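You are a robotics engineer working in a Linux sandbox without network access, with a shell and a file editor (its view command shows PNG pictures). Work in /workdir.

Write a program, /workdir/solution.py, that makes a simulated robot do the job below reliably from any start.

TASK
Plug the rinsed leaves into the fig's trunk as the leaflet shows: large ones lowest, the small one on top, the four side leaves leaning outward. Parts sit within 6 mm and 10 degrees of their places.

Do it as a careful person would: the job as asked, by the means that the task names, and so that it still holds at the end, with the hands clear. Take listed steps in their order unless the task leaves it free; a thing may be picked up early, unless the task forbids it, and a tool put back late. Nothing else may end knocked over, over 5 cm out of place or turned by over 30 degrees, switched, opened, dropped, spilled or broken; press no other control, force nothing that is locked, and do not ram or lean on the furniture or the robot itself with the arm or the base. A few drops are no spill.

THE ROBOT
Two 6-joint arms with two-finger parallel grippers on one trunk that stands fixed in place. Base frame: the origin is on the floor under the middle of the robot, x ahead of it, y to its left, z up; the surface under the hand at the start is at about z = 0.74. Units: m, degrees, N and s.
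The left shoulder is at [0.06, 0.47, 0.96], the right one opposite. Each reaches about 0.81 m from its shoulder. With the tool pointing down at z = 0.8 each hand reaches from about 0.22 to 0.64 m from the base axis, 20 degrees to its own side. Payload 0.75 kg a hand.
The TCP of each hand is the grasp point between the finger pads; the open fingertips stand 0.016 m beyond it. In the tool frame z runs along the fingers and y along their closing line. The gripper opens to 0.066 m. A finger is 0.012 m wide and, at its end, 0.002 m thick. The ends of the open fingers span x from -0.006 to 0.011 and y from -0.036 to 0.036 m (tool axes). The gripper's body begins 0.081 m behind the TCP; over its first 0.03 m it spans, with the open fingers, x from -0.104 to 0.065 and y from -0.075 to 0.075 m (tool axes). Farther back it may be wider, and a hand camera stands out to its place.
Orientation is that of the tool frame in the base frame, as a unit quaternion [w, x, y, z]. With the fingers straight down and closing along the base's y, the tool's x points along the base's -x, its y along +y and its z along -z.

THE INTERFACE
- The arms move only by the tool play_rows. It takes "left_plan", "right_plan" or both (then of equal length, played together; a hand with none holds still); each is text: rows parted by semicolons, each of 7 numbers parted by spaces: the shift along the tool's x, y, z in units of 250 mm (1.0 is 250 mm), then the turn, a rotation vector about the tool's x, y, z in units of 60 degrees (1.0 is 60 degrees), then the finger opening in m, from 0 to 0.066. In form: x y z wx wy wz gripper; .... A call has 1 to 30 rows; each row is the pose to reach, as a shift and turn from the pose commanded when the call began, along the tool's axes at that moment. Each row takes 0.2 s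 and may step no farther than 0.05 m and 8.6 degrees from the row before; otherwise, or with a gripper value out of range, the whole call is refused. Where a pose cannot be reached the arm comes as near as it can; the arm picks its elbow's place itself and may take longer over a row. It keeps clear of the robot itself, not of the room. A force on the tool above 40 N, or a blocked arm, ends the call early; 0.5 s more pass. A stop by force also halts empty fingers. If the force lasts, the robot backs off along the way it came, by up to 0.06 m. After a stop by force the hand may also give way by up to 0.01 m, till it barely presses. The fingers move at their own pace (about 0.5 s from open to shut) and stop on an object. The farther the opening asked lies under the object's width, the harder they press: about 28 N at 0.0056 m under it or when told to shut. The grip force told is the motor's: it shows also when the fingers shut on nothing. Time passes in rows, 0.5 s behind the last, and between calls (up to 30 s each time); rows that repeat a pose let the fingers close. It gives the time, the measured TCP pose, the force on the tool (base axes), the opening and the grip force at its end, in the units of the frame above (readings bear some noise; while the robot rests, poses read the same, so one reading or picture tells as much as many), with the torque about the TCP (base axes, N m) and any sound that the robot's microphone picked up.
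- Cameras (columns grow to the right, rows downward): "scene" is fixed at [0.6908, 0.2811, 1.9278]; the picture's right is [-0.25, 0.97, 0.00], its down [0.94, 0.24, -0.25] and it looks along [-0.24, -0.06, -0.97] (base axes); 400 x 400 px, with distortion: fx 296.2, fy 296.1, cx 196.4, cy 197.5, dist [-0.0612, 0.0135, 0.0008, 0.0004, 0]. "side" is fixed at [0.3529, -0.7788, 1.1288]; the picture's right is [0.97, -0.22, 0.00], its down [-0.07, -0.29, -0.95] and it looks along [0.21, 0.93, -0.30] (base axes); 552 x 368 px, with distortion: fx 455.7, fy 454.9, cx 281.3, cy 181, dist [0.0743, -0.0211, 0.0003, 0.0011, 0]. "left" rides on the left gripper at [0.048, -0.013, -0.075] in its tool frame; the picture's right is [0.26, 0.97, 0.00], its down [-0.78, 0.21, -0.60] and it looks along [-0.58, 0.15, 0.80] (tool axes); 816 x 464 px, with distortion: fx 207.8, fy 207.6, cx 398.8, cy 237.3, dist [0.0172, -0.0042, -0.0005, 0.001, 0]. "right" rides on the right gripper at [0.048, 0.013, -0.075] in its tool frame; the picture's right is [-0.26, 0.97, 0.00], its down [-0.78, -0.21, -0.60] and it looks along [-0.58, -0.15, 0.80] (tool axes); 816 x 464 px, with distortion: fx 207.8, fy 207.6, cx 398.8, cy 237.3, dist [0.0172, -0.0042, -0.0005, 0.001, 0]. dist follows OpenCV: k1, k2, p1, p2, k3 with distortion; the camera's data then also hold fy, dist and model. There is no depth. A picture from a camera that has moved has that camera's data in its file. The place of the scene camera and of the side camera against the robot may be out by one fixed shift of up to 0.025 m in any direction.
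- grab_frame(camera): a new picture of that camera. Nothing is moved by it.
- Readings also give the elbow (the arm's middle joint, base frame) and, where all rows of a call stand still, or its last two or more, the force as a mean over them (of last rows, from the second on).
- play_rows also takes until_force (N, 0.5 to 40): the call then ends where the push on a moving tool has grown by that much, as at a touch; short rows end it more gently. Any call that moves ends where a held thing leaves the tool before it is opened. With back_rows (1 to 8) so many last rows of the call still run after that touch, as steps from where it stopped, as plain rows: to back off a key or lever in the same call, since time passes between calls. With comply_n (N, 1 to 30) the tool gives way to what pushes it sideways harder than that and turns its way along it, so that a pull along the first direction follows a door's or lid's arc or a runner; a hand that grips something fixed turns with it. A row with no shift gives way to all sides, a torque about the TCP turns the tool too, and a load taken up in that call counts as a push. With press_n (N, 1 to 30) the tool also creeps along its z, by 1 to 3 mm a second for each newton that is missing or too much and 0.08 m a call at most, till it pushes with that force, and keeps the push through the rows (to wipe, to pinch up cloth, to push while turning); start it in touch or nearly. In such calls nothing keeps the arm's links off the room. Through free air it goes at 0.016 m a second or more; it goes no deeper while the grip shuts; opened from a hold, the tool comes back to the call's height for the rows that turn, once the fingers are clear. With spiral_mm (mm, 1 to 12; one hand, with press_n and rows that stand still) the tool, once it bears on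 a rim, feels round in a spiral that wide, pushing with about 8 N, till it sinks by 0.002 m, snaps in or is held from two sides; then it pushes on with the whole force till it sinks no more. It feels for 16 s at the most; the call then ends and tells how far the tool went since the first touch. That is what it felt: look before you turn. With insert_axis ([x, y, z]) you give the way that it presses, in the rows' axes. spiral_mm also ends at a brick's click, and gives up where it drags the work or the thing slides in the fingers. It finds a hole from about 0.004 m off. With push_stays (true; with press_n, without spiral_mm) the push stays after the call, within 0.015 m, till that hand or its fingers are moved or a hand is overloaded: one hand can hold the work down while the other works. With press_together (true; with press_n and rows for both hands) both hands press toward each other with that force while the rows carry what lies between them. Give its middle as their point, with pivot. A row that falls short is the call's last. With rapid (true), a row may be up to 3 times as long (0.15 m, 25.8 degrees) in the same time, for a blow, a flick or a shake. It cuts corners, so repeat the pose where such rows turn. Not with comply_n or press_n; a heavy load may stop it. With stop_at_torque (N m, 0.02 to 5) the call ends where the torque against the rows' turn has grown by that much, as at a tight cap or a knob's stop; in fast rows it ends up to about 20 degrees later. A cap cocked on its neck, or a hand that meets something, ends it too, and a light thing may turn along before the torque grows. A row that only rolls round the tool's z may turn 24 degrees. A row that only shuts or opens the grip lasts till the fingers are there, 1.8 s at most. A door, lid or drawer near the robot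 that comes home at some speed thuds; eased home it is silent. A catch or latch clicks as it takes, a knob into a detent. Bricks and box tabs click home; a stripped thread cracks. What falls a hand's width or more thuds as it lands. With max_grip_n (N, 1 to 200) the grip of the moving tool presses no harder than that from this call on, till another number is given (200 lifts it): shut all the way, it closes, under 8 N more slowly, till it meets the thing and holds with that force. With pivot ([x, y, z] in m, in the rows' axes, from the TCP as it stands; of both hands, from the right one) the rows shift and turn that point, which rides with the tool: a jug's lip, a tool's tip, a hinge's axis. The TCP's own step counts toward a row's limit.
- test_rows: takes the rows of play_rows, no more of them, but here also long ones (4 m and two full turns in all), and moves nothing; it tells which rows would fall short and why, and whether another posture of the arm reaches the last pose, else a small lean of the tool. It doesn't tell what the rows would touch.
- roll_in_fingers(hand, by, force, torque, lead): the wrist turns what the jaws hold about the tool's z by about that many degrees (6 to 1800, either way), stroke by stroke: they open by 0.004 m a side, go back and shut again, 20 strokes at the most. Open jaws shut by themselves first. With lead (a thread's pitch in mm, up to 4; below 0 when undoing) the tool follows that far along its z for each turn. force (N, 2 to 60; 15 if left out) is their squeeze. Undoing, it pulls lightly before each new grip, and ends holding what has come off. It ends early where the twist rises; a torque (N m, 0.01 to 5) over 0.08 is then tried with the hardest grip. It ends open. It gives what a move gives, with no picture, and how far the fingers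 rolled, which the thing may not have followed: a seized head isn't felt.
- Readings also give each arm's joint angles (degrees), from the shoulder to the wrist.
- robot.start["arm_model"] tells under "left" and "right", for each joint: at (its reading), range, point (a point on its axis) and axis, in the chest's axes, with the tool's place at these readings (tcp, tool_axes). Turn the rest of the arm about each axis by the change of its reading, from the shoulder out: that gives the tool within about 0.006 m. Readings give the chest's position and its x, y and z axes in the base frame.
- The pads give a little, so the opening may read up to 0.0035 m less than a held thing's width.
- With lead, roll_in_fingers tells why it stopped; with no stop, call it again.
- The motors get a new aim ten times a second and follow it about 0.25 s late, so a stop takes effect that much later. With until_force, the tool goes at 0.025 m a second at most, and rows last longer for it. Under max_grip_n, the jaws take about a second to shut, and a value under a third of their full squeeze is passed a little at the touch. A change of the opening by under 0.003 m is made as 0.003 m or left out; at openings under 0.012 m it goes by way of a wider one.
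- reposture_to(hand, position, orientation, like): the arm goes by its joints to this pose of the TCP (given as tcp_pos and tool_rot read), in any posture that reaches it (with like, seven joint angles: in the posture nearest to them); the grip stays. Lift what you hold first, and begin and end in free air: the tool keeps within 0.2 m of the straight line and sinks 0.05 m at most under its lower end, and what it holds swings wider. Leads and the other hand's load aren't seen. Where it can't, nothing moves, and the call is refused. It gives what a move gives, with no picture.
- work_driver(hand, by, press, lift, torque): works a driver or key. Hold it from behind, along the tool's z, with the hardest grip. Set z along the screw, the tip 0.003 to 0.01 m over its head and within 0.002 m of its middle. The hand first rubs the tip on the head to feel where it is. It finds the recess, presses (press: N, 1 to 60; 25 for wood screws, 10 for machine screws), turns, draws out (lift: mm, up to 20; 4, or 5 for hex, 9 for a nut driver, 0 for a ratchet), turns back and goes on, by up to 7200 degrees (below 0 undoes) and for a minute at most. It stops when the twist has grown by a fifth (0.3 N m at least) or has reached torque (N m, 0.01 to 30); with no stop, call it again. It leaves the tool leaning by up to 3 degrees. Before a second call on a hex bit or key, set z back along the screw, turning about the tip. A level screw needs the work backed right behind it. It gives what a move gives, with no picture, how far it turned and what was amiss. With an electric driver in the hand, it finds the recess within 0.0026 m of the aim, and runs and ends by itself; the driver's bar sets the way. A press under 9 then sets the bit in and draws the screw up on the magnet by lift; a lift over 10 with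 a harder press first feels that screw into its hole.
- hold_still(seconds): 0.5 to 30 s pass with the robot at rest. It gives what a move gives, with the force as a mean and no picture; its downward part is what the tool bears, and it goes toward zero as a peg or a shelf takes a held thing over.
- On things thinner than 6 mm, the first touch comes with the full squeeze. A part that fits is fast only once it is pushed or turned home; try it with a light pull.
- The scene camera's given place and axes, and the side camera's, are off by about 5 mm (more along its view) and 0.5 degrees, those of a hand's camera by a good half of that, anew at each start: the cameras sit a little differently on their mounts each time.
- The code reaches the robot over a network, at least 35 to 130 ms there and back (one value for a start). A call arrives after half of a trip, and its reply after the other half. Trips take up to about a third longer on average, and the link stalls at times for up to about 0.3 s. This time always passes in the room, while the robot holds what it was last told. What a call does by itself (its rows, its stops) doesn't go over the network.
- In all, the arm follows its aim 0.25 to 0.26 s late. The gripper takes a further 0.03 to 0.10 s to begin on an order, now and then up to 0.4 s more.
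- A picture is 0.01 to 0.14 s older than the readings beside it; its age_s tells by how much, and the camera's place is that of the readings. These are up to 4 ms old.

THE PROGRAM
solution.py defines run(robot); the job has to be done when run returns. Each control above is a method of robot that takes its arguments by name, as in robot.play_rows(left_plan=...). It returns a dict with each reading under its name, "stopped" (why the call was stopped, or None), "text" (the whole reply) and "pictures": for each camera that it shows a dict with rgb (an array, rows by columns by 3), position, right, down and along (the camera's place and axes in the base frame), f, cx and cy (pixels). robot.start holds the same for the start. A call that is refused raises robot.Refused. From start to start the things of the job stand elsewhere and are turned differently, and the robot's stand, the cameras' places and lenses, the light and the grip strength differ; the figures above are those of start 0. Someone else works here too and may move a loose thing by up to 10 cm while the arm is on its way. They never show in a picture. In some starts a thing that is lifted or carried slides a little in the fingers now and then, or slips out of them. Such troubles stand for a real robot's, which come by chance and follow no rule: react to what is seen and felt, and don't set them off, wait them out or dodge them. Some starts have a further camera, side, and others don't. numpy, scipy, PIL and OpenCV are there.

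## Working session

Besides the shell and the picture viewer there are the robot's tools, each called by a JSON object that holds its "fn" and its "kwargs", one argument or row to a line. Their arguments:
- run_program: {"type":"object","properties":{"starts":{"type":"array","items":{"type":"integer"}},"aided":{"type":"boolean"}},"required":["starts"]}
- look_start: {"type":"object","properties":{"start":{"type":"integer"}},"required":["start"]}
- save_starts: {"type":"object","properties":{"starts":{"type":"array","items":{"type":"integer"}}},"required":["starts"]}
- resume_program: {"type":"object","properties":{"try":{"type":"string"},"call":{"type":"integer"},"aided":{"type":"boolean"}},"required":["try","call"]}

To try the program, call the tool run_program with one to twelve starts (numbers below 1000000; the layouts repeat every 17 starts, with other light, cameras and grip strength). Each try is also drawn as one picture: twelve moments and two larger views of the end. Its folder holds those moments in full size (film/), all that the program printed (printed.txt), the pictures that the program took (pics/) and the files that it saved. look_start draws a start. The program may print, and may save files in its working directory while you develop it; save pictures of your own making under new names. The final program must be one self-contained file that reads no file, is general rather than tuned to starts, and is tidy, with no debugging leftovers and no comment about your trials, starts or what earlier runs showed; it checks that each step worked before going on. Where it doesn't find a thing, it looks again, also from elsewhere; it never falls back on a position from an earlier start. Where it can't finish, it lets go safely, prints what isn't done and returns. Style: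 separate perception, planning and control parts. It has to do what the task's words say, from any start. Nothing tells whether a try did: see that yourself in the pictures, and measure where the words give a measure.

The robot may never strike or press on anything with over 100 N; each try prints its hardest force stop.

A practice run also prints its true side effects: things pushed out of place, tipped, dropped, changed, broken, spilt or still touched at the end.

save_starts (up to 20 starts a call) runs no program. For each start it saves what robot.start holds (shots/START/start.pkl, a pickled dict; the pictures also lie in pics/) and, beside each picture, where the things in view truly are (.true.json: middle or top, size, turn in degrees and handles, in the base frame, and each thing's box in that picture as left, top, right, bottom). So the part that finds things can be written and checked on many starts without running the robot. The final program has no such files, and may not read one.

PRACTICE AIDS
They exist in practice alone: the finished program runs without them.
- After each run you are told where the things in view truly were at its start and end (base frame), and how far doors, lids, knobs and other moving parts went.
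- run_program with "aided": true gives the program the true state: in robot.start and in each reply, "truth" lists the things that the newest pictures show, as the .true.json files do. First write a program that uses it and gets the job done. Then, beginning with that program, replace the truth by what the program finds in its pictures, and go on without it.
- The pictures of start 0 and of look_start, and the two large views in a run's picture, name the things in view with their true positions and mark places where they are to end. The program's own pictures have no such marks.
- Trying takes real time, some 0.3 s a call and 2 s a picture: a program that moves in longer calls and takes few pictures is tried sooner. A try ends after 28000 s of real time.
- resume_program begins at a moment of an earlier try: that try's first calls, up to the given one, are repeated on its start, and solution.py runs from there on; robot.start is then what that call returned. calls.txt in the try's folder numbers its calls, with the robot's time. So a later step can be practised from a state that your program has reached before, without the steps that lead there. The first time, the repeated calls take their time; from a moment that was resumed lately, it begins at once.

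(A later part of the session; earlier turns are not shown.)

```bash
cd /workdir; cat src/a_geom.py src/b_models.py
```

```text
"""Plugs five artificial leaves into the sockets of a potted fig trunk.

The hand cameras track models of the pot, the drying blocks, the leaves and the fingers. The pot is
slid to where both arms reach all its sockets. Each leaf is drawn out of its block, re-gripped with
the help of the other hand where the plant leaves no room for the first grip, and plugged in. At the
end the pot is pushed back to its place.
"""
import contextlib
import dataclasses
import functools
import itertools

import cv2
import numpy as np
from scipy.spatial import ConvexHull
from scipy.spatial.transform import Rotation

MM = 1e-3
DEG = np.pi / 180
AHEAD, LEFT, UP = np.eye(3)
TABLE = 0.74
PLATE = 0.16, 0.82  # how far ahead and how high the plate under the robot reaches
MAST = 0.075  # how far the hands keep from the robot's upright axis
HANDS = ("left", "right")
RANDOM = np.random.default_rng(0)


class Trouble(Exception):
    """A step did not work out; the message tells what was seen or felt."""


# ==================================================================== geometry

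def unit(v):
    v = np.asarray(v, float)
    return v / np.maximum(np.linalg.norm(v, axis=-1, keepdims=True), 1e-12)


def length(v):
    return np.linalg.norm(v, axis=-1)


def wrap(angle):
    return (angle + np.pi) % (2 * np.pi) - np.pi


def rot(vector):
    return cv2.Rodrigues(np.asarray(vector, float))[0]


def pose(position=(0, 0, 0), matrix=np.eye(3)):
    """A rigid transform as a 4 x 4 matrix."""
    T = np.eye(4)
    T[:3, :3], T[:3, 3] = matrix, position
    return T


def upright(position, yaw):
    return pose(position, rot(UP * yaw))


def inv(T):
    return pose(-T[:3, :3].T @ T[:3, 3], T[:3, :3].T)


def apply(T, points):
    return np.asarray(points) @ T[:3, :3].T + T[:3, 3]


def nudge(step):
    """The transform of a step of six numbers: a shift and a rotation vector."""
    return pose(step[:3], rot(step[3:]))


def step_of(T):
    return np.r_[T[:3, 3], Rotation.from_matrix(T[:3, :3]).as_rotvec()]


def gap(A, B):
    """The distance and the angle between two poses."""
    cosine = (np.sum(A[:3, :3] * B[:3, :3]) - 1) / 2
    return length(A[:3, 3] - B[:3, 3]), np.arccos(np.clip(cosine, -1, 1))


def between(A, B, share):
    return A @ nudge(step_of(inv(A) @ B) * share)


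def adjoint(T):
    """Maps a small step in the frame T to the same step in the outer frame."""
    R = T[:3, :3]
    return np.block([[R, np.cross(T[:3, 3], R.T).T], [np.zeros((3, 3)), R]])


def heading(T):
    return np.arctan2(T[1, 0], T[0, 0])


def bearing(v):
    return np.arctan2(v[1], v[0])


def pointing(azimuth, pitch, roll=0.0):
    """The axes of a tool that points along the azimuth, pitched down; unrolled, its camera hangs below."""
    return rot(UP * azimuth) @ rot(LEFT * (np.pi / 2 + pitch)) @ rot(UP * roll)


def corners(centre, half):
    return np.array(list(itertools.product((-1, 1), repeat=3))) * half + centre


def ring(radius, height, count=16, centre=(0, 0)):
    a = np.arange(count) * 2 * np.pi / count
    return np.c_[centre[0] + radius * np.cos(a), centre[1] + radius * np.sin(a), np.full(count, height)]


class Chain:
    """The kinematics of one arm: waist, shoulder, elbow, forearm roll, wrist bend, wrist roll."""

    UPPER, FOREARM, HAND = np.array([0.0596, 0, 0.3]), 0.3, 0.1997
    LOW = np.array([-100, -60, 2, -175, -105, -175]) * DEG
    HIGH = np.array([100, 70, 165, 175, 0, 175]) * DEG

    def __init__(self, name):
        self.sign = -1 if name == "left" else 1
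        self.shoulder = np.array([0.06, -0.47 * self.sign, 0.96])

    def links(self, q):
        """The tool's pose, with the direction of each joint's axis and a point on it."""
        waist = rot(UP * self.sign * q[0])
        elbow = self.shoulder + waist @ rot(LEFT * q[1]) @ self.UPPER
        fore = waist @ rot(LEFT * (q[1] + q[2] - np.pi / 2)) @ rot(AHEAD * self.sign * q[3])
        wrist = elbow + fore[:, 0] * self.FOREARM
        hand = fore @ rot(LEFT * q[4]) @ rot(AHEAD * self.sign * q[5])
        axes = [UP * self.sign, waist[:, 1], waist[:, 1], fore[:, 0] * self.sign, fore[:, 1], hand[:, 0] * self.sign]
        points = [self.shoulder, self.shoulder, elbow, wrist, wrist, wrist]
        return pose(wrist + hand[:, 0] * self.HAND, hand[:, ::-1] * [-1, 1, 1]), np.array(axes), np.array(points)

    def tool(self, q):
        return self.links(q)[0]

    def jacobian(self, q):
        """The step of the tool, in its own axes, for a turn of each joint."""
        T, axes, points = self.links(q)
        return np.vstack([(np.cross(axes, T[:3, 3] - points) @ T[:3, :3]).T, (axes @ T[:3, :3]).T])

    def joints(self, T):
        """The posture, wrist bent back, that puts the tool at T; None if it is too far away."""
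        wrist = T[:3, 3] - T[:3, 2] * self.HAND - self.shoulder
        upper, kink = length(self.UPPER), np.arctan2(self.UPPER[0], self.UPPER[2])
        cosine = (wrist @ wrist - upper ** 2 - self.FOREARM ** 2) / (2 * upper * self.FOREARM)
        if abs(cosine) >= 1:
            return None
        bend = np.arccos(cosine)
        lift = np.arctan2(np.hypot(*wrist[:2]), wrist[2]) - np.arctan2(self.FOREARM * np.sin(bend),
                                                                      upper + self.FOREARM * cosine)
        fore = rot(UP * bearing(wrist)) @ rot(LEFT * (lift + bend - np.pi / 2))
        M = fore.T @ (T[:3, 2::-1] * [1, 1, -1])
        return np.array([self.sign * bearing(wrist), lift - kink, bend + kink, self.sign * np.arctan2(-M[1, 0], M[2, 0]),
                         -np.arccos(np.clip(M[0, 0], -1, 1)), self.sign * np.arctan2(-M[0, 1], -M[0, 2])])

    def leeway(self, q):
        """How far a posture stays from the joints' stops, a stretched elbow and a straight wrist."""
        if q is None:
            return -np.pi
        return min(np.min(q - self.LOW), np.min(self.HIGH - q), -q[4] - 12 * DEG, (q[2] - 24 * DEG) / 2)



# ==================================================================== models of the things

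UNSEEN, SHOOT, BLADE, BLACK, CLAY, WOOD, BARK = range(7)  # the looks of a part; UNSEEN ones are not tracked


@dataclasses.dataclass
class Shape:
    """A union of convex parts."""

    planes: np.ndarray  # the faces of all parts, part by part
    counts: np.ndarray  # the number of faces of each part
    tones: np.ndarray  # the look of each part
    edges: np.ndarray  # samples along the edges: the point, the stretch it stands for, the normals of both faces
    owners: np.ndarray  # the part of each sample
    cloud: np.ndarray  # points spread over the surface

    @staticmethod
    def convex(points, tone, grain):
        hull = ConvexHull(points)
        edges = []
        for face, neighbours in enumerate(hull.neighbors):
            for corner, other in enumerate(neighbours):
                normals = hull.equations[[face, other], :3]
                if face < other and normals[0] @ normals[1] < 0.9999:
                    a, b = points[np.delete(hull.simplices[face], corner)]
                    count = int(length(b - a) / (grain / 2)) + 1
                    edges += [[a + (b - a) * (k + 0.5) / count, (b - a) / count, *normals] for k in range(count)]
        edges = np.array(edges)
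        shares = RANDOM.dirichlet(np.ones(3), int(8 * hull.area / grain ** 2) + 8)
        cloud = np.vstack([edges[:, 0], *(shares @ points[simplex] for simplex in hull.simplices)])
        cloud = cloud[np.unique(np.round(cloud / grain), axis=0, return_index=True)[1]]
        bounds = np.r_[np.c_[np.eye(3), -points.max(0)], np.c_[-np.eye(3), points.min(0)]]
        planes = np.unique(np.r_[hull.equations, bounds].round(6) + 0.0, axis=0)
        return Shape(planes, np.array([len(planes)]), np.array([tone]), edges, np.zeros(len(edges), int), cloud)

    @staticmethod
    def union(shapes):
        firsts = np.cumsum([0] + [len(s.counts) for s in shapes])
        shapes = [dataclasses.replace(s, owners=s.owners + first) for s, first in zip(shapes, firsts)]
        return Shape(*(np.concatenate([getattr(s, f.name) for s in shapes]) for f in dataclasses.fields(Shape)))

    def moved(self, T):
        edges = (self.edges.reshape(-1, 3) @ T[:3, :3].T).reshape(-1, 4, 3)
        edges[:, 0] += T[:3, 3]
        return dataclasses.replace(self, planes=self.planes @ inv(T), edges=edges, cloud=apply(T, self.cloud))

    def firsts(self):
        return np.cumsum(self.counts) - self.counts

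    def bounds(self):
        return self.cloud.min(0), self.cloud.max(0)

    def distance(self, points, most=40 * MM):
        """How near the nearest of the points comes; rather too little than too much."""
        points = points[np.all((points > self.bounds[0] - most) & (points < self.bounds[1] + most), 1)]
        heights = points @ self.planes[:, :3].T + self.planes[:, 3]
        return np.maximum.reduceat(heights, self.firsts, 1).min(initial=most)

    def hits(self, eye, points):
        """For the ray from the eye through each point and for each part: how far out it enters, or infinity."""
        slopes = unit(points - eye) @ self.planes[:, :3].T + 1e-12
        spans = -(self.planes[:, :3] @ eye + self.planes[:, 3]) / slopes
        enter = np.maximum.reduceat(np.where(slopes < 0, spans, -np.inf), self.firsts, 1)
        leave = np.minimum.reduceat(np.where(slopes > 0, spans, np.inf), self.firsts, 1)
        return np.where((enter < leave) & (enter > 0), enter, np.inf)


def box(centre, half, tone=UNSEEN, grain=8):
    """A cuboid, from millimetres."""
    return Shape.convex(corners(centre, half) * MM, tone, grain * MM)


def solid(points, tone=UNSEEN, grain=3):
    """The hull of several sets of points, from millimetres."""
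    return Shape.convex(np.vstack(points) * MM, tone, grain * MM)


PEG, STEM = 18 * MM, 27 * MM  # their lengths below and above a leaf's origin; a leaf leans along its x
BLADES = {"large": (1.5, 135, 37, 54, 40.5),  # start of the midrib, its length, first slant, bend; half width
          "medium": (1.0, 103.5, 25, 45, 32),
          "small": (0.3, 76, 8, 30, 24)}


@functools.cache
def leaf_shape(size):
    start, span, slant, bend, half_width = BLADES[size]
    along = np.array([0, 0.04, 0.1, 0.2, 0.3, 0.4, 0.5, 0.6, 0.7, 0.8, 0.88, 0.95, 1])
    width = np.array([0.05, 0.25, 0.43, 0.64, 0.705, 0.77, 0.93, 1, 0.955, 0.82, 0.635, 0.39, 0.04]) * half_width
    angle = (slant + bend * along) * DEG
    normal = np.c_[-np.cos(angle), 0 * angle, np.sin(angle)]
    midrib = [start, 0, STEM / MM] + (normal - normal[0]) * span / (bend * DEG)
    parts = [box([0, 0, -9], [2.75, 2.75, 9], SHOOT, 3), solid([ring(4.22, 0), ring(4.17, 15), ring(3.05, 27)], SHOOT)]
    for side in (LEFT, -LEFT):
        margin = midrib + width[:, None] * (side + 0.2 * normal)
        for k in range(len(along) - 1):
            quad = np.r_[midrib[k:k + 2], margin[k:k + 2]]
            parts.append(solid([quad + 0.4 * normal[k], quad - 0.4 * normal[k]], BLADE, 6))
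    return Shape.union(parts)


LYING = {"large": [(0.57, 0, -0.82), (-0.53, 0.57, 0.63)],  # up, in a fallen leaf's frame: on its back, and arched
         "medium": [(0.78, 0, -0.63), (-0.69, 0.57, 0.45)],
         "small": [(0.97, 0, -0.24), (-0.84, 0.5, 0.21)]}


def lying_poses(size):
    """The poses in which a leaf comes to rest about the origin of a table."""
    poses = []
    for up in unit(sorted({(x, side * y, z) for x, y, z in LYING[size] for side in (1, -1)})):
        ahead = unit(np.cross(LEFT, up))
        axes = np.array([ahead, np.cross(up, ahead), up])
        points = leaf_shape(size).cloud @ axes.T
        poses.append(pose(-np.r_[points[:, :2].mean(0), points[:, 2].min()], axes))
    return poses


SEATS = {"large": [upright([0, side * 28 * MM, 118 * MM], side * 90 * DEG) for side in (1, -1)],
         "medium": [upright([side * 28 * MM, 0, 146 * MM], (1 - side) * 90 * DEG) for side in (1, -1)],
         "small": [upright([0, 0, 178 * MM], turn * DEG) for turn in (0, 180)]}
POT_RADIUS = 52 * MM


@functools.cache
def pot_shape():
    parts = [solid([ring(44, 0, 36), ring(POT_RADIUS / MM, 80, 36)], CLAY, 8), solid([ring(7.9, 78), ring(6, 155)], BARK)]
    for seat in SEATS["large"] + SEATS["medium"] + SEATS["small"][:1]:
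        parts.append(box([0, 0, -11.5], [5.95, 5.95, 11.5], SHOOT, 3).moved(seat))
    for seat in SEATS["large"] + SEATS["medium"]:
        parts.append(solid([corners([0, 0, -25], [4, 4, 2]), corners([-6, 0, -30], 4), corners([-22, 0, -37], 4)]).moved(seat))
    return Shape.union(parts)


BLOCK_TOP = 22 * MM
BLOCKS = {"long block": (125, {"large": -105, "small": 0, "medium": 105}),  # half length; the leaves' holes
          "short block": (72.5, {"large": 52.5, "medium": -52.5})}


def block_shape(half_length):
    return box([0, 0, 11], [28, half_length, 11], WOOD)


PAD = np.array([3.7, 0, 8]) * MM  # the point of the tool's frame at which the pads take a stem


@functools.cache
def hand_parts():
    """The finger on the side of +y, with its pad at y = 0, the other finger, and the gripper's body."""
    stations = np.array([(16, 9.2, -0.6, 0, 1.8), (-30, 18.2, -17.9, 4.7, 22.4), (-37, 19.6, -20.4, 5.4, 24.9),
                         (-44, 27, -23, 6.1, 25.7), (-52, 28, -25.7, 6.9, 26.7), (-57, 24, -24, 7.3, 27.3),
                         (-70, 20, -22, 7, 28)])
    sections = np.array([[(x, y, s[0]) for x in s[1:3] for y in s[3:]] for s in stations])
    fingers = [Shape.union([solid(sections[k:k + 2] * [1, side, 1], BLACK if k < 4 else UNSEEN, 4 if k < 1 else 7)
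                            for k in range(len(sections) - 1)]) for side in (1, -1)]
    housing = [(x, y, z) for x, z in ((-38, -103), (-38, -131), (-97, -95), (-107, -116), (-68, -135)) for y in (-24, 24)]
    body = [box([0, 0, -84], [20, 75, 14], grain=12), box([46, 0, -84], [20, 27, 15], grain=12),
            box([-5, 0, -110], [34, 21, 24], grain=12), solid([housing], grain=12),
            solid([ring(34, -130, 8), ring(34, -225, 8)], grain=14)]
    return *fingers, Shape.union(body)


@functools.lru_cache(32)
def hand_shape(opening):
    one, other, body = hand_parts()
    return Shape.union([one.moved(pose(LEFT * opening / 2)), other.moved(pose(-LEFT * opening / 2)), body])
```

```bash
cd /workdir; cat src/c_vision.py src/d_world.py
```

```text
# ==================================================================== perception: fitting a shape to a picture

class Picture:
    """A camera's picture, with the edges in it sorted by their direction and by the colour on their inner side."""

    TURNS = 12

    def __init__(self, data):
        self.image = data["rgb"].astype(np.float32)
        self.size = np.array(self.image.shape[1::-1])
        self.focal, self.centre = np.array([data["f"], data.get("fy", data["f"])]), np.array([data["cx"], data["cy"]])
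        self.distortion = data.get("dist", np.zeros(5))
        u, _, v = np.linalg.svd(np.c_[data["right"], data["down"], data["along"]])
        self.pose = pose(data["position"], u @ v)
        self.maps = {}

    def pixels(self, points):
        depth = np.maximum(points[..., 2], MM)
        x, y = points[..., 0] / depth, points[..., 1] / depth
        r = np.minimum(x * x + y * y, 5.5)
        k1, k2, p1, p2, k3 = self.distortion
        gain = 1 + r * (k1 + r * (k2 + r * k3))
        return np.stack([x * gain + 2 * p1 * x * y + p2 * (r + 2 * x * x),
                         y * gain + 2 * p2 * x * y + p1 * (r + 2 * y * y)], -1) * self.focal + self.centre

    def colours(self, pixels):
        pixels = pixels.astype(np.float32)
        return cv2.remap(self.image, pixels[..., 0], pixels[..., 1], cv2.INTER_LINEAR, borderMode=cv2.BORDER_REPLICATE)

    @staticmethod
    def greenness(colour):
        red, green, blue = np.moveaxis(colour, -1, 0)
        return (green - red + 0.25 * (green - blue)) / (green + red + 20)

    @staticmethod
    def likeness(tone, inner, outer):
        """How well the colours on both sides of an edge suit the outline of a part with this tone, from 0 to 1."""
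        if tone in (SHOOT, BLADE):
            green = Picture.greenness(inner)
            lead = green - Picture.greenness(outer)
            plain = np.minimum(green - 0.01, lead + 0.03 if tone == BLADE else 1)
            value = np.maximum(plain, np.minimum(green + 0.035, lead - 0.015)) / 0.06
        elif tone == BLACK:
            value = np.minimum((outer - inner).mean(-1) / 6, (140 - inner.mean(-1)) / 50)
        elif tone == CLAY:
            red, beside = ((c[..., 0] - c[..., 1]) / (c[..., 0] + c[..., 1] + 10) for c in (inner, outer))
            value = np.maximum(red - 0.14, np.minimum(red - 0.1, red - beside + 0.02)) / 0.08
        else:
            value = (inner[..., 0] - inner[..., 2]) / (inner[..., 0] + inner[..., 2] + 10) / 0.08
        return np.clip(value, 0, 1)

    def contours(self):
        """The edge pixels, the directions of their normals, and the colours behind and before them."""
        smooth = cv2.GaussianBlur(self.image, (0, 0), 0.7)
        red, green, blue = np.moveaxis(np.log(smooth + 25), -1, 0)
        layers = np.stack([(red + green + blue) / 3, 1.8 * (red - green), (red + green) / 2 - blue], -1)
        dx, dy = (cv2.Sobel(layers, cv2.CV_32F, *order) for order in ((1, 0), (0, 1)))
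        strongest = np.argmax(dx * dx + dy * dy, -1)[..., None]
        dx, dy = (np.take_along_axis(d, strongest, -1)[..., 0] for d in (dx, dy))
        rows, columns = np.nonzero(cv2.Canny(np.int16(1000 * dx), np.int16(1000 * dy), 200, 350, L2gradient=True))
        normals = unit(np.c_[dx[rows, columns], dy[rows, columns]])
        pixels, normals = np.tile(np.c_[columns, rows], (2, 1)), np.r_[normals, -normals]
        inner, outer = (smooth[tuple(np.clip(np.rint(pixels + side * normals), 0, self.size - 1).astype(int).T[::-1])]
                        for side in (-1.8, 1.8))
        return pixels, bearing(normals.T), inner, outer

    def distances(self, tone):
        """For each direction, a map of the distance to the next such edge of a part with this tone."""
        if tone not in self.maps:
            pixels, angles, inner, outer = self.contours
            suited = self.likeness(tone, inner, outer) > 0.5
            layers = np.ones((self.TURNS, *self.size[::-1]), np.uint8)
            for turn, layer in enumerate(layers):
                chosen = suited & (np.abs(wrap(angles - turn * 2 * np.pi / self.TURNS)) < 27 * DEG)
                layer[pixels[chosen, 1], pixels[chosen, 0]] = 0
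                layer[:] = 2 * np.minimum(cv2.distanceTransform(layer, cv2.DIST_L2, 3), 127)
            layers[:, [0, -1]] = layers[:, :, [0, -1]] = 255
            self.maps[tone] = layers
        return self.maps[tone]

    def misses(self, pixels, normals, tones):
        """For sets of outline pixels, the distance from each one to the next edge that suits it."""
        column, row = np.moveaxis(np.clip(np.rint(pixels), 0, self.size - 1).astype(int), -1, 0)
        turn = np.rint(bearing(normals.T) * self.TURNS / (2 * np.pi)).astype(int) % self.TURNS
        result = np.zeros(row.shape)
        for tone in set(tones):
            chosen = tones == tone
            result[..., chosen] = self.distances(tone)[turn[chosen], row[..., chosen], column[..., chosen]] / 2
        return result

    def snap(self, pixels, normals, tones, reach):
        """Seeks an edge along each normal. Returns how far out it lies, and how sure it is from 0 to 1."""
        steps = np.arange(-reach - 2.5, reach + 2.6, 0.5)
        line, tangents = pixels[:, None] + normals[:, None] * steps[:, None], normals[:, None, ::-1] * [1, -1]
        profile = sum(self.colours(line + tangents * side) for side in (-1.2, 0, 1.2)) / 3
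        change, inner, outer, steps = profile[:, 5:-3] - profile[:, 3:-5], profile[:, :-8], profile[:, 8:], steps[4:-4]
        height = np.sqrt(change.mean(-1) ** 2 + 4 * change.var(-1))
        strength = height / ((inner + outer).mean(-1) / 2 + 25)
        for tone in set(tones):
            strength[tones == tone] *= self.likeness(tone, inner[tones == tone], outer[tones == tone])
        before, peak, after = height[:, :-2], height[:, 1:-1], height[:, 2:]
        strength = strength[:, 1:-1] * (peak >= before) * (peak > after)
        offsets = steps[1:-1] + 0.25 * (before - after) / np.minimum(before - 2 * peak + after, -1e-6)
        best = np.arange(len(pixels)), np.argmax(strength / (strength + 0.12) / (1 + (steps[1:-1] / reach) ** 2), 1)
        return np.clip(offsets[best], -reach, reach), strength[best] ** 2 / (strength[best] ** 2 + 0.04 ** 2)


class Outline:
    """The samples of a shape's outline that a camera should see; T and the other shapes are in the camera's frame."""

    # For each tone: how far the model may be off, and how much a sample counts in the search.
    SLACK = np.array([0, 0.2, 1.2, 0.35, 0.8, 0.5, 0.7]) * MM
    WEIGHT = np.array([0, 1.5, 1, 1, 0.7, 0.5, 0.3])

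    def __init__(self, picture, T, shape, others=None, most=300):
        eye = inv(T)[:3, 3]
        points, stretch, one, two = np.moveaxis(shape.edges, 1, 0)
        tones, rays = shape.tones[shape.owners], unit(points - eye)
        facing = np.array([np.sum(rays * one, 1), np.sum(rays * two, 1)])
        crease = (facing.max(0) < -0.15) & (np.sum(one * two, 1) < 0.3) & np.isin(tones, (SHOOT, WOOD))
        seen = apply(T, points)
        pixels = picture.pixels(seen)
        inside = np.all((pixels > 3) & (pixels < picture.size - 4), 1) & (seen[:, 2] > 15 * MM)
        kept = np.flatnonzero(((facing.prod(0) < 0) | crease) & inside & (tones != UNSEEN))
        spans = length(picture.pixels(apply(T, points[kept] + stretch[kept])) - pixels[kept])
        kept = kept[np.diff(np.floor(np.cumsum(np.r_[0, spans]) / 2.5)) > 0]

        outward = unit(np.cross(rays[kept], stretch[kept]))
        outward *= np.sign(np.sum(outward * (one + two)[kept], 1))[:, None]
        ranges = length(points[kept] - eye)
        beside = points[kept] + outward * (ranges * 1.5 / picture.focal[0])[:, None]
        hits = shape.hits(eye, beside)
        hits[np.arange(len(kept)), shape.owners[kept]] = np.inf
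        behind = shape.tones
        if others:
            hits, behind = np.c_[hits, others.hits(np.zeros(3), apply(T, beside))], np.r_[behind, others.tones]
        free = ~np.any((hits < ranges[:, None] + MM) | (np.isfinite(hits) & (behind == tones[kept, None])), 1)
        self.count = free.sum()
        chosen = np.flatnonzero(free)[np.linspace(0, self.count - 1, min(most, self.count)).astype(int)]
        self.picture, self.points, self.tones = picture, points[kept[chosen]], tones[kept[chosen]]
        self.tangents, self.outward = unit(stretch[kept[chosen]]), outward[chosen]
        self.slack = np.hypot(0.35, self.SLACK[self.tones] * picture.focal[0] / ranges[chosen])
        self.weights = self.WEIGHT[self.tones] / max(self.WEIGHT[self.tones].sum(), 1)

    def project(self, T):
        """The samples' pixels, their outward normals, and how the pixels move with a step of the shape."""
        pixels = self.picture.pixels(apply(T, self.points))
        slopes = np.stack([self.picture.pixels(apply(T, self.points + 1e-5 * e)) - pixels for e in np.eye(3)], -1) / 1e-5
        normals = unit(np.einsum("nij,nj->ni", slopes, self.tangents))[:, ::-1] * [1, -1]
        normals *= np.sign(np.einsum("ni,nij,nj->n", normals, slopes, self.outward))[:, None]
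        return pixels, normals, np.concatenate([slopes, np.cross(self.points[:, None], slopes)], -1)

    def scores(self, seen, normals, scale):
        """How well sets of the samples, in the camera's frame, lie on edges; scale is the tolerance in pixels."""
        return 1 / (1 + (self.picture.misses(self.picture.pixels(seen), normals, self.tones) / scale) ** 2) @ self.weights

    def search(self, T, covariance):
        """The likeliest step from T, found by a population of guesses that is narrowed down."""
        _, normals, slopes = self.project(T)
        root = np.linalg.cholesky(covariance)
        _, spread, axes = np.linalg.svd(slopes.reshape(-1, 6) @ root / np.sqrt(len(slopes)), full_matrices=False)
        guesses = np.r_[np.zeros((1, 6)), RANDOM.normal(size=(1500, 6))]
        for scale in np.geomspace(np.clip(spread[0] / 2, 3, 12), 2, 5):
            steps = guesses @ axes @ root.T
            turns = T[:3, :3] @ Rotation.from_rotvec(steps[:, 3:]).as_matrix()
            seen = self.points @ turns.transpose(0, 2, 1) + apply(T, steps[:, :3])[:, None]
            scores = self.scores(seen, normals, scale) - np.sum(guesses ** 2, 1) / 200
            elite = guesses[np.argsort(-scores)[:24]]
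            sizes = np.minimum(0.6 * scale / spread, 0.7) * RANDOM.uniform(0.2, 1, (480, 1))
            guesses = np.r_[elite, np.repeat(elite, 20, 0) + RANDOM.normal(size=(480, 6)) * sizes]
        return steps[np.argmax(scores)]

    def refine(self, T, covariance, step):
        """Draws the outline onto the edges. Returns the step from T, its covariance and the share that fits."""
        prior = np.linalg.inv(covariance)
        for reach in (4, 3, 3, 2, 2, 2):
            pixels, normals, slopes = self.project(T @ nudge(step))
            offsets, sure = self.picture.snap(pixels, normals, self.tones, reach)
            slopes, slack = np.einsum("ni,nij->nj", normals, slopes), np.maximum(self.slack, (reach - 1.5) / 2)
            weights = sure / (slack ** 2 * (1 + (offsets / (1.5 * slack)) ** 2) ** 2) / 4
            information = prior + slopes.T @ (slopes * weights[:, None])
            step = step + np.linalg.solve(information, slopes.T @ (weights * offsets) - prior @ step)
        return step, np.linalg.inv(information), self.weights @ ((sure > 0.4) & (np.abs(offsets) < 0.6 + self.slack))


# ==================================================================== perception: where everything is

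def spread(shift, turn):
    """Six standard deviations, from millimetres and degrees."""
    return np.r_[np.broadcast_to(shift, 3) * MM, np.broadcast_to(turn, 3) * DEG]


class Body:
    """A thing or a frame, with its estimated pose on its parent; without a parent it is in the base frame."""

    def __init__(self, name, shape=None):
        self.name, self.shape = name, shape
        self.parent, self.local, self.slot = None, np.eye(4), None

    @property
    def pose(self):
        return self.parent.pose @ self.local if self.parent else self.local

    def lineage(self):
        return [self] + (self.parent.lineage() if self.parent else [])

    def basis(self):
        return np.eye(6)

    def shift(self, step):
        self.local = self.local @ nudge(step)


class Linkage(Body):
    """The end of an arm; what is unknown about it are the errors of its joints' readings."""

    def __init__(self, name):
        super().__init__(name + " arm")
        self.chain, self.readings, self.errors = Chain(name), None, np.zeros(6)

    def basis(self):
        return self.chain.jacobian(self.readings + self.errors)

    def shift(self, step):
        self.errors = self.errors + step
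        self.local = self.chain.tool(self.readings + self.errors)


class Hand(Body):
    """A gripper on its linkage. Postures are in terms of the joints' readings, poses are true ones."""

    def joints(self, T):
        q = self.parent.chain.joints(T @ inv(self.local))
        return None if q is None else q - self.parent.errors

    def links(self, q):
        """The hand's pose, the elbow and the wrist in a posture."""
        T, _, points = self.parent.chain.links(q + self.parent.errors)
        return T @ self.local, points[2], points[3]

    def ease(self, poses):
        """1 if the arm passes through these poses with ease; under 0 if it cannot."""
        ease, last = 1, None
        for q in map(self.joints, poses):
            ease = min(ease, self.parent.chain.leeway(q) / (8 * DEG))
            if ease <= 0 or last is not None and np.abs(q - last).max() > 60 * DEG:
                return -1
            last = q
        return ease


class World:
    """The poses of all things, hands and cameras, kept in one Kalman filter and corrected by pictures."""

    FLOOR = np.diag(spread(0.12, 0.1) ** 2)
    JOINT_ERROR = np.array([0.6, 0.8, 0.8, 1.5, 1.5, 2.5]) * DEG
    DOUBTS = (None, 0.03), (0, 0.1), (28, 0.15), (-28, 0.15)  # how a held leaf may have swung; the gain in fit this takes

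    def __init__(self):
        self.bodies, self.covariance = [], np.zeros((0, 0))
        self.cameras = {name: self.add(Body(name + " camera")) for name in ("scene", *HANDS)}
        self.hands = {name: self.add(Hand(name + " hand")) for name in HANDS}
        for name, hand in self.hands.items():
            linkage = self.add(Linkage(name))
            self.loosen(linkage, self.JOINT_ERROR)
            self.place(hand, linkage, np.eye(4), spread(2, 1.5))
        self.pot = self.add(Body("pot", pot_shape()))
        self.blocks, self.leaves = [], []
        for name, (half_length, holes) in BLOCKS.items():
            self.blocks.append(self.add(Body(name, block_shape(half_length))))
            for size, hole in holes.items():
                leaf = self.add(Body(f"{size} leaf of the {name}", leaf_shape(size)))
                leaf.size, leaf.parent = size, self.blocks[-1]
                leaf.local = pose([0, hole * MM, BLOCK_TOP], rot(LEFT * 2 * DEG))
                self.leaves.append(leaf)
        self.leaves.sort(key=lambda leaf: list(SEATS).index(leaf.size))
        self.lost = {self.pot, *self.blocks}
        self.limit = np.inf  # how far ahead the hands may go; the leaflet stands beyond

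    def add(self, body):
        body.slot = slice(len(self.covariance), len(self.covariance) + 6)
        self.bodies.append(body)
        self.covariance = np.pad(self.covariance, (0, 6))
        return body

    def loosen(self, body, deviations, frame=np.eye(4)):
        """Makes a body's estimate less certain; the deviations apply in a frame that is given in the body's own."""
        self.covariance[body.slot, body.slot] += adjoint(frame) @ np.diag(deviations ** 2) @ adjoint(frame).T

    def place(self, body, parent, local, deviations, frame=np.eye(4)):
        """Gives a body a fresh estimate on a parent."""
        body.parent, body.local = parent, local
        self.covariance[body.slot] = self.covariance[:, body.slot] = 0
        self.loosen(body, deviations, frame)

    def note_arm(self, name, readings, opening):
        """Follows an arm's readings; its errors drift as its posture changes."""
        hand = self.hands[name]
        linkage = hand.parent
        if linkage.readings is not None:
            way = np.sqrt(min(length(readings - linkage.readings) / (90 * DEG), 1))
            self.loosen(linkage, self.JOINT_ERROR * 0.5 * way)
            self.loosen(hand, spread(2, 0.8) * way)
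        linkage.readings, hand.shape = readings, hand_shape(round(opening, 4))
        linkage.shift(0)

    def riders(self, body):
        return [leaf for leaf in self.leaves if leaf.parent is body]

    def holder(self, leaf):
        return next((name for name, hand in self.hands.items() if leaf.parent is hand), None)

    def seat_of(self, leaf):
        return min(SEATS[leaf.size], key=lambda seat: gap(seat, inv(self.pot.pose) @ leaf.pose)[1])

    def is_seated(self, leaf):
        shift, turn = gap(self.seat_of(leaf), leaf.local)
        return leaf.parent is self.pot and shift < 3.5 * MM and turn < 8 * DEG

    def lose(self, leaf):
        self.place(leaf, None, leaf.pose, spread(50, 30))
        self.lost.add(leaf)

    def things(self, without=()):
        return [b for b in self.bodies if b.shape and b not in without and not self.lost.intersection(b.lineage())]

    def scenery(self, frame, bodies):
        return Shape.union([body.shape.moved(inv(frame) @ body.pose) for body in bodies])

    def ensemble(self, name, body):
        """A body with the leaves that a camera takes as part of it. From near, the pot's leaves wobble too much."""
        return [body] + (self.riders(body) if body in self.blocks or name == "scene" else [])

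    def relation(self, body, frame):
        """How the body's pose in a frame depends on the filter's state, and its covariance."""
        slopes = np.zeros((6, len(self.covariance)))
        for sign, links in ((1, body.lineage()), (-1, frame.lineage())):
            for link in links:
                slopes[:, link.slot] += sign * adjoint(inv(body.pose) @ link.pose) @ link.basis()
        return slopes, slopes @ self.covariance @ slopes.T + self.FLOOR

    def match(self, name, picture, body):
        """The step that lays the body's outline on the picture, its covariance and support; None if it is hidden."""
        camera, parts = self.cameras[name], self.ensemble(name, body)
        shape, screens = self.scenery(body.pose, parts), self.scenery(camera.pose, self.things(parts))
        T, prior = inv(camera.pose) @ body.pose, self.relation(body, camera)[1]
        if (outline := Outline(picture, T, shape, screens, most=150)).count < 15:
            return None
        step = outline.search(T, prior)
        if (outline := Outline(picture, T @ nudge(step), shape, screens)).count < 15:
            return None
        return outline.refine(T, prior, step)

    def doubt(self, name, body, swing):
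        """Allows for the camera's arm having given way, and for a body having been nudged or having slid in the pads."""
        if name in HANDS:
            self.loosen(self.hands[name], spread(2, 1))
        if swing is not None:
            body.local = pose(PAD, rot(LEFT * swing * DEG)) @ pose(-PAD) @ body.local
            self.loosen(body, spread([4, 0.4, 4], [1.5, 12, 1.5]), inv(body.local) @ pose(PAD))
            self.loosen(body, spread(0, [0, 0, 4]))
        elif body in self.riders(self.pot):
            self.loosen(body, spread([0.5, 0.5, 5], 4))
        elif not body.parent:
            self.loosen(body, spread(4, 10) if body in self.leaves else spread([6, 6, 0.3], [0.3, 0.3, 4]))

    def fit(self, name, picture, body, least):
        """Corrects the estimates by the body's outline. Returns whether it was there; None if it is hidden."""
        if not (match := self.match(name, picture, body)):
            return None
        before = best = self.covariance, body.local
        for swing, lead in self.DOUBTS if self.holder(body) else [(None, 0.12)]:
            if (bar := max(match[2] + lead, 0.6)) < 0.95:
                self.covariance, body.local = before[0].copy(), before[1]
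                self.doubt(name, body, swing)
                if (wider := self.match(name, picture, body)) and wider[2] > bar:
                    match, best = wider, (self.covariance, body.local)
        self.covariance, body.local = best
        step, posterior, support = match
        slopes, prior = self.relation(body, self.cameras[name])
        if support < least or step @ np.linalg.solve(prior, step) > 40:
            return False
        gain = self.covariance @ slopes.T @ np.linalg.inv(prior)
        self.covariance = self.covariance - gain @ (prior - posterior) @ gain.T
        self.covariance = (self.covariance + self.covariance.T) / 2
        for other in self.bodies:
            other.shift(gain[other.slot] @ step)
        return True

    def stand(self, body, T, shift, turn, rest=np.eye(4)):
        """Gives a body a fresh estimate at rest on the table; the deviations are in millimetres and degrees."""
        rise, tilt = (4, 7) if body in self.leaves else (0.5, 0.3)
        self.place(body, None, upright([*T[:2, 3], TABLE], heading(T)) @ rest,
                   spread([shift, shift, rise], [tilt, tilt, turn]), inv(rest))

    def seek(self, name, picture, body, centre, reach):
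        """Searches the table about a centre for a body that may be turned any way. Returns whether it was found."""
        view, last = inv(self.cameras[name].pose), body.pose
        shape, centre = self.scenery(last, self.ensemble(name, body)), [*centre[:2], TABLE]
        pitch = 2 * length(apply(view, centre)) / picture.focal[0]
        grid = np.mgrid[-reach[0]:reach[0]:pitch, -reach[1]:reach[1]:pitch, 0:1].reshape(3, -1).T
        guesses, checked = [], []
        for rest in lying_poses(body.size) if body in self.leaves else [np.eye(4)]:
            for T in (upright(centre, yaw * DEG) for yaw in range(0, 360, 10)):
                if (outline := Outline(picture, view @ T @ rest, shape, most=60)).count >= 15:
                    seen = apply(view @ T @ rest, outline.points) + (grid @ view[:3, :3].T)[:, None]
                    scores = outline.scores(seen, outline.project(view @ T @ rest)[1], 2.5) - 0.1 * length(grid)
                    guesses += [(scores[k], pose(grid[k]) @ T, rest) for k in np.argsort(-scores)[:12]]
        for _, T, rest in sorted(guesses, key=lambda guess: -guess[0]):
            if len(checked) < 8 and not any(r is rest and np.less(gap(T, t), (25 * MM, 25 * DEG)).all() for _, t, r in checked):
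                self.stand(body, T, 12, 8, rest)
                checked.append(((self.match(name, picture, body) or [0])[-1], T, rest))
        if checked:
            _, T, rest = max(checked, key=lambda entry: entry[0])
            self.stand(body, T, 25, 10, rest)
            if self.fit(name, picture, body, 0.62 if body in self.leaves else 0.52):
                self.lost.discard(body)
                return True
        self.place(body, None, last, spread(50, 30))
        self.lost.add(body)
        return False

    def strays(self, name, picture):
        """The places on the table at which a picture shows green that no known thing explains, the greenest first."""
        view = self.cameras[name].pose
        points = np.mgrid[PLATE[0]:self.limit:5 * MM, -0.55:0.55:5 * MM, 0:1][..., 0].T + UP * (TABLE + 15 * MM)
        seen = apply(inv(view), points)
        pixels = picture.pixels(seen)
        green = np.all((pixels > 0) & (pixels < picture.size), -1) & (seen[..., 2] > 50 * MM)
        green &= picture.greenness(picture.colours(pixels)) > 0.015
        green[green] = np.isinf(self.scenery(view, self.things()).hits(np.zeros(3), seen[green]).min(1))
        density = cv2.GaussianBlur(green.astype(float), (0, 0), 3)
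        peaks = (density == cv2.dilate(density, np.ones((15, 15)))) & (density > 0.15)
        return list(points[peaks][np.argsort(-density[peaks])])
```

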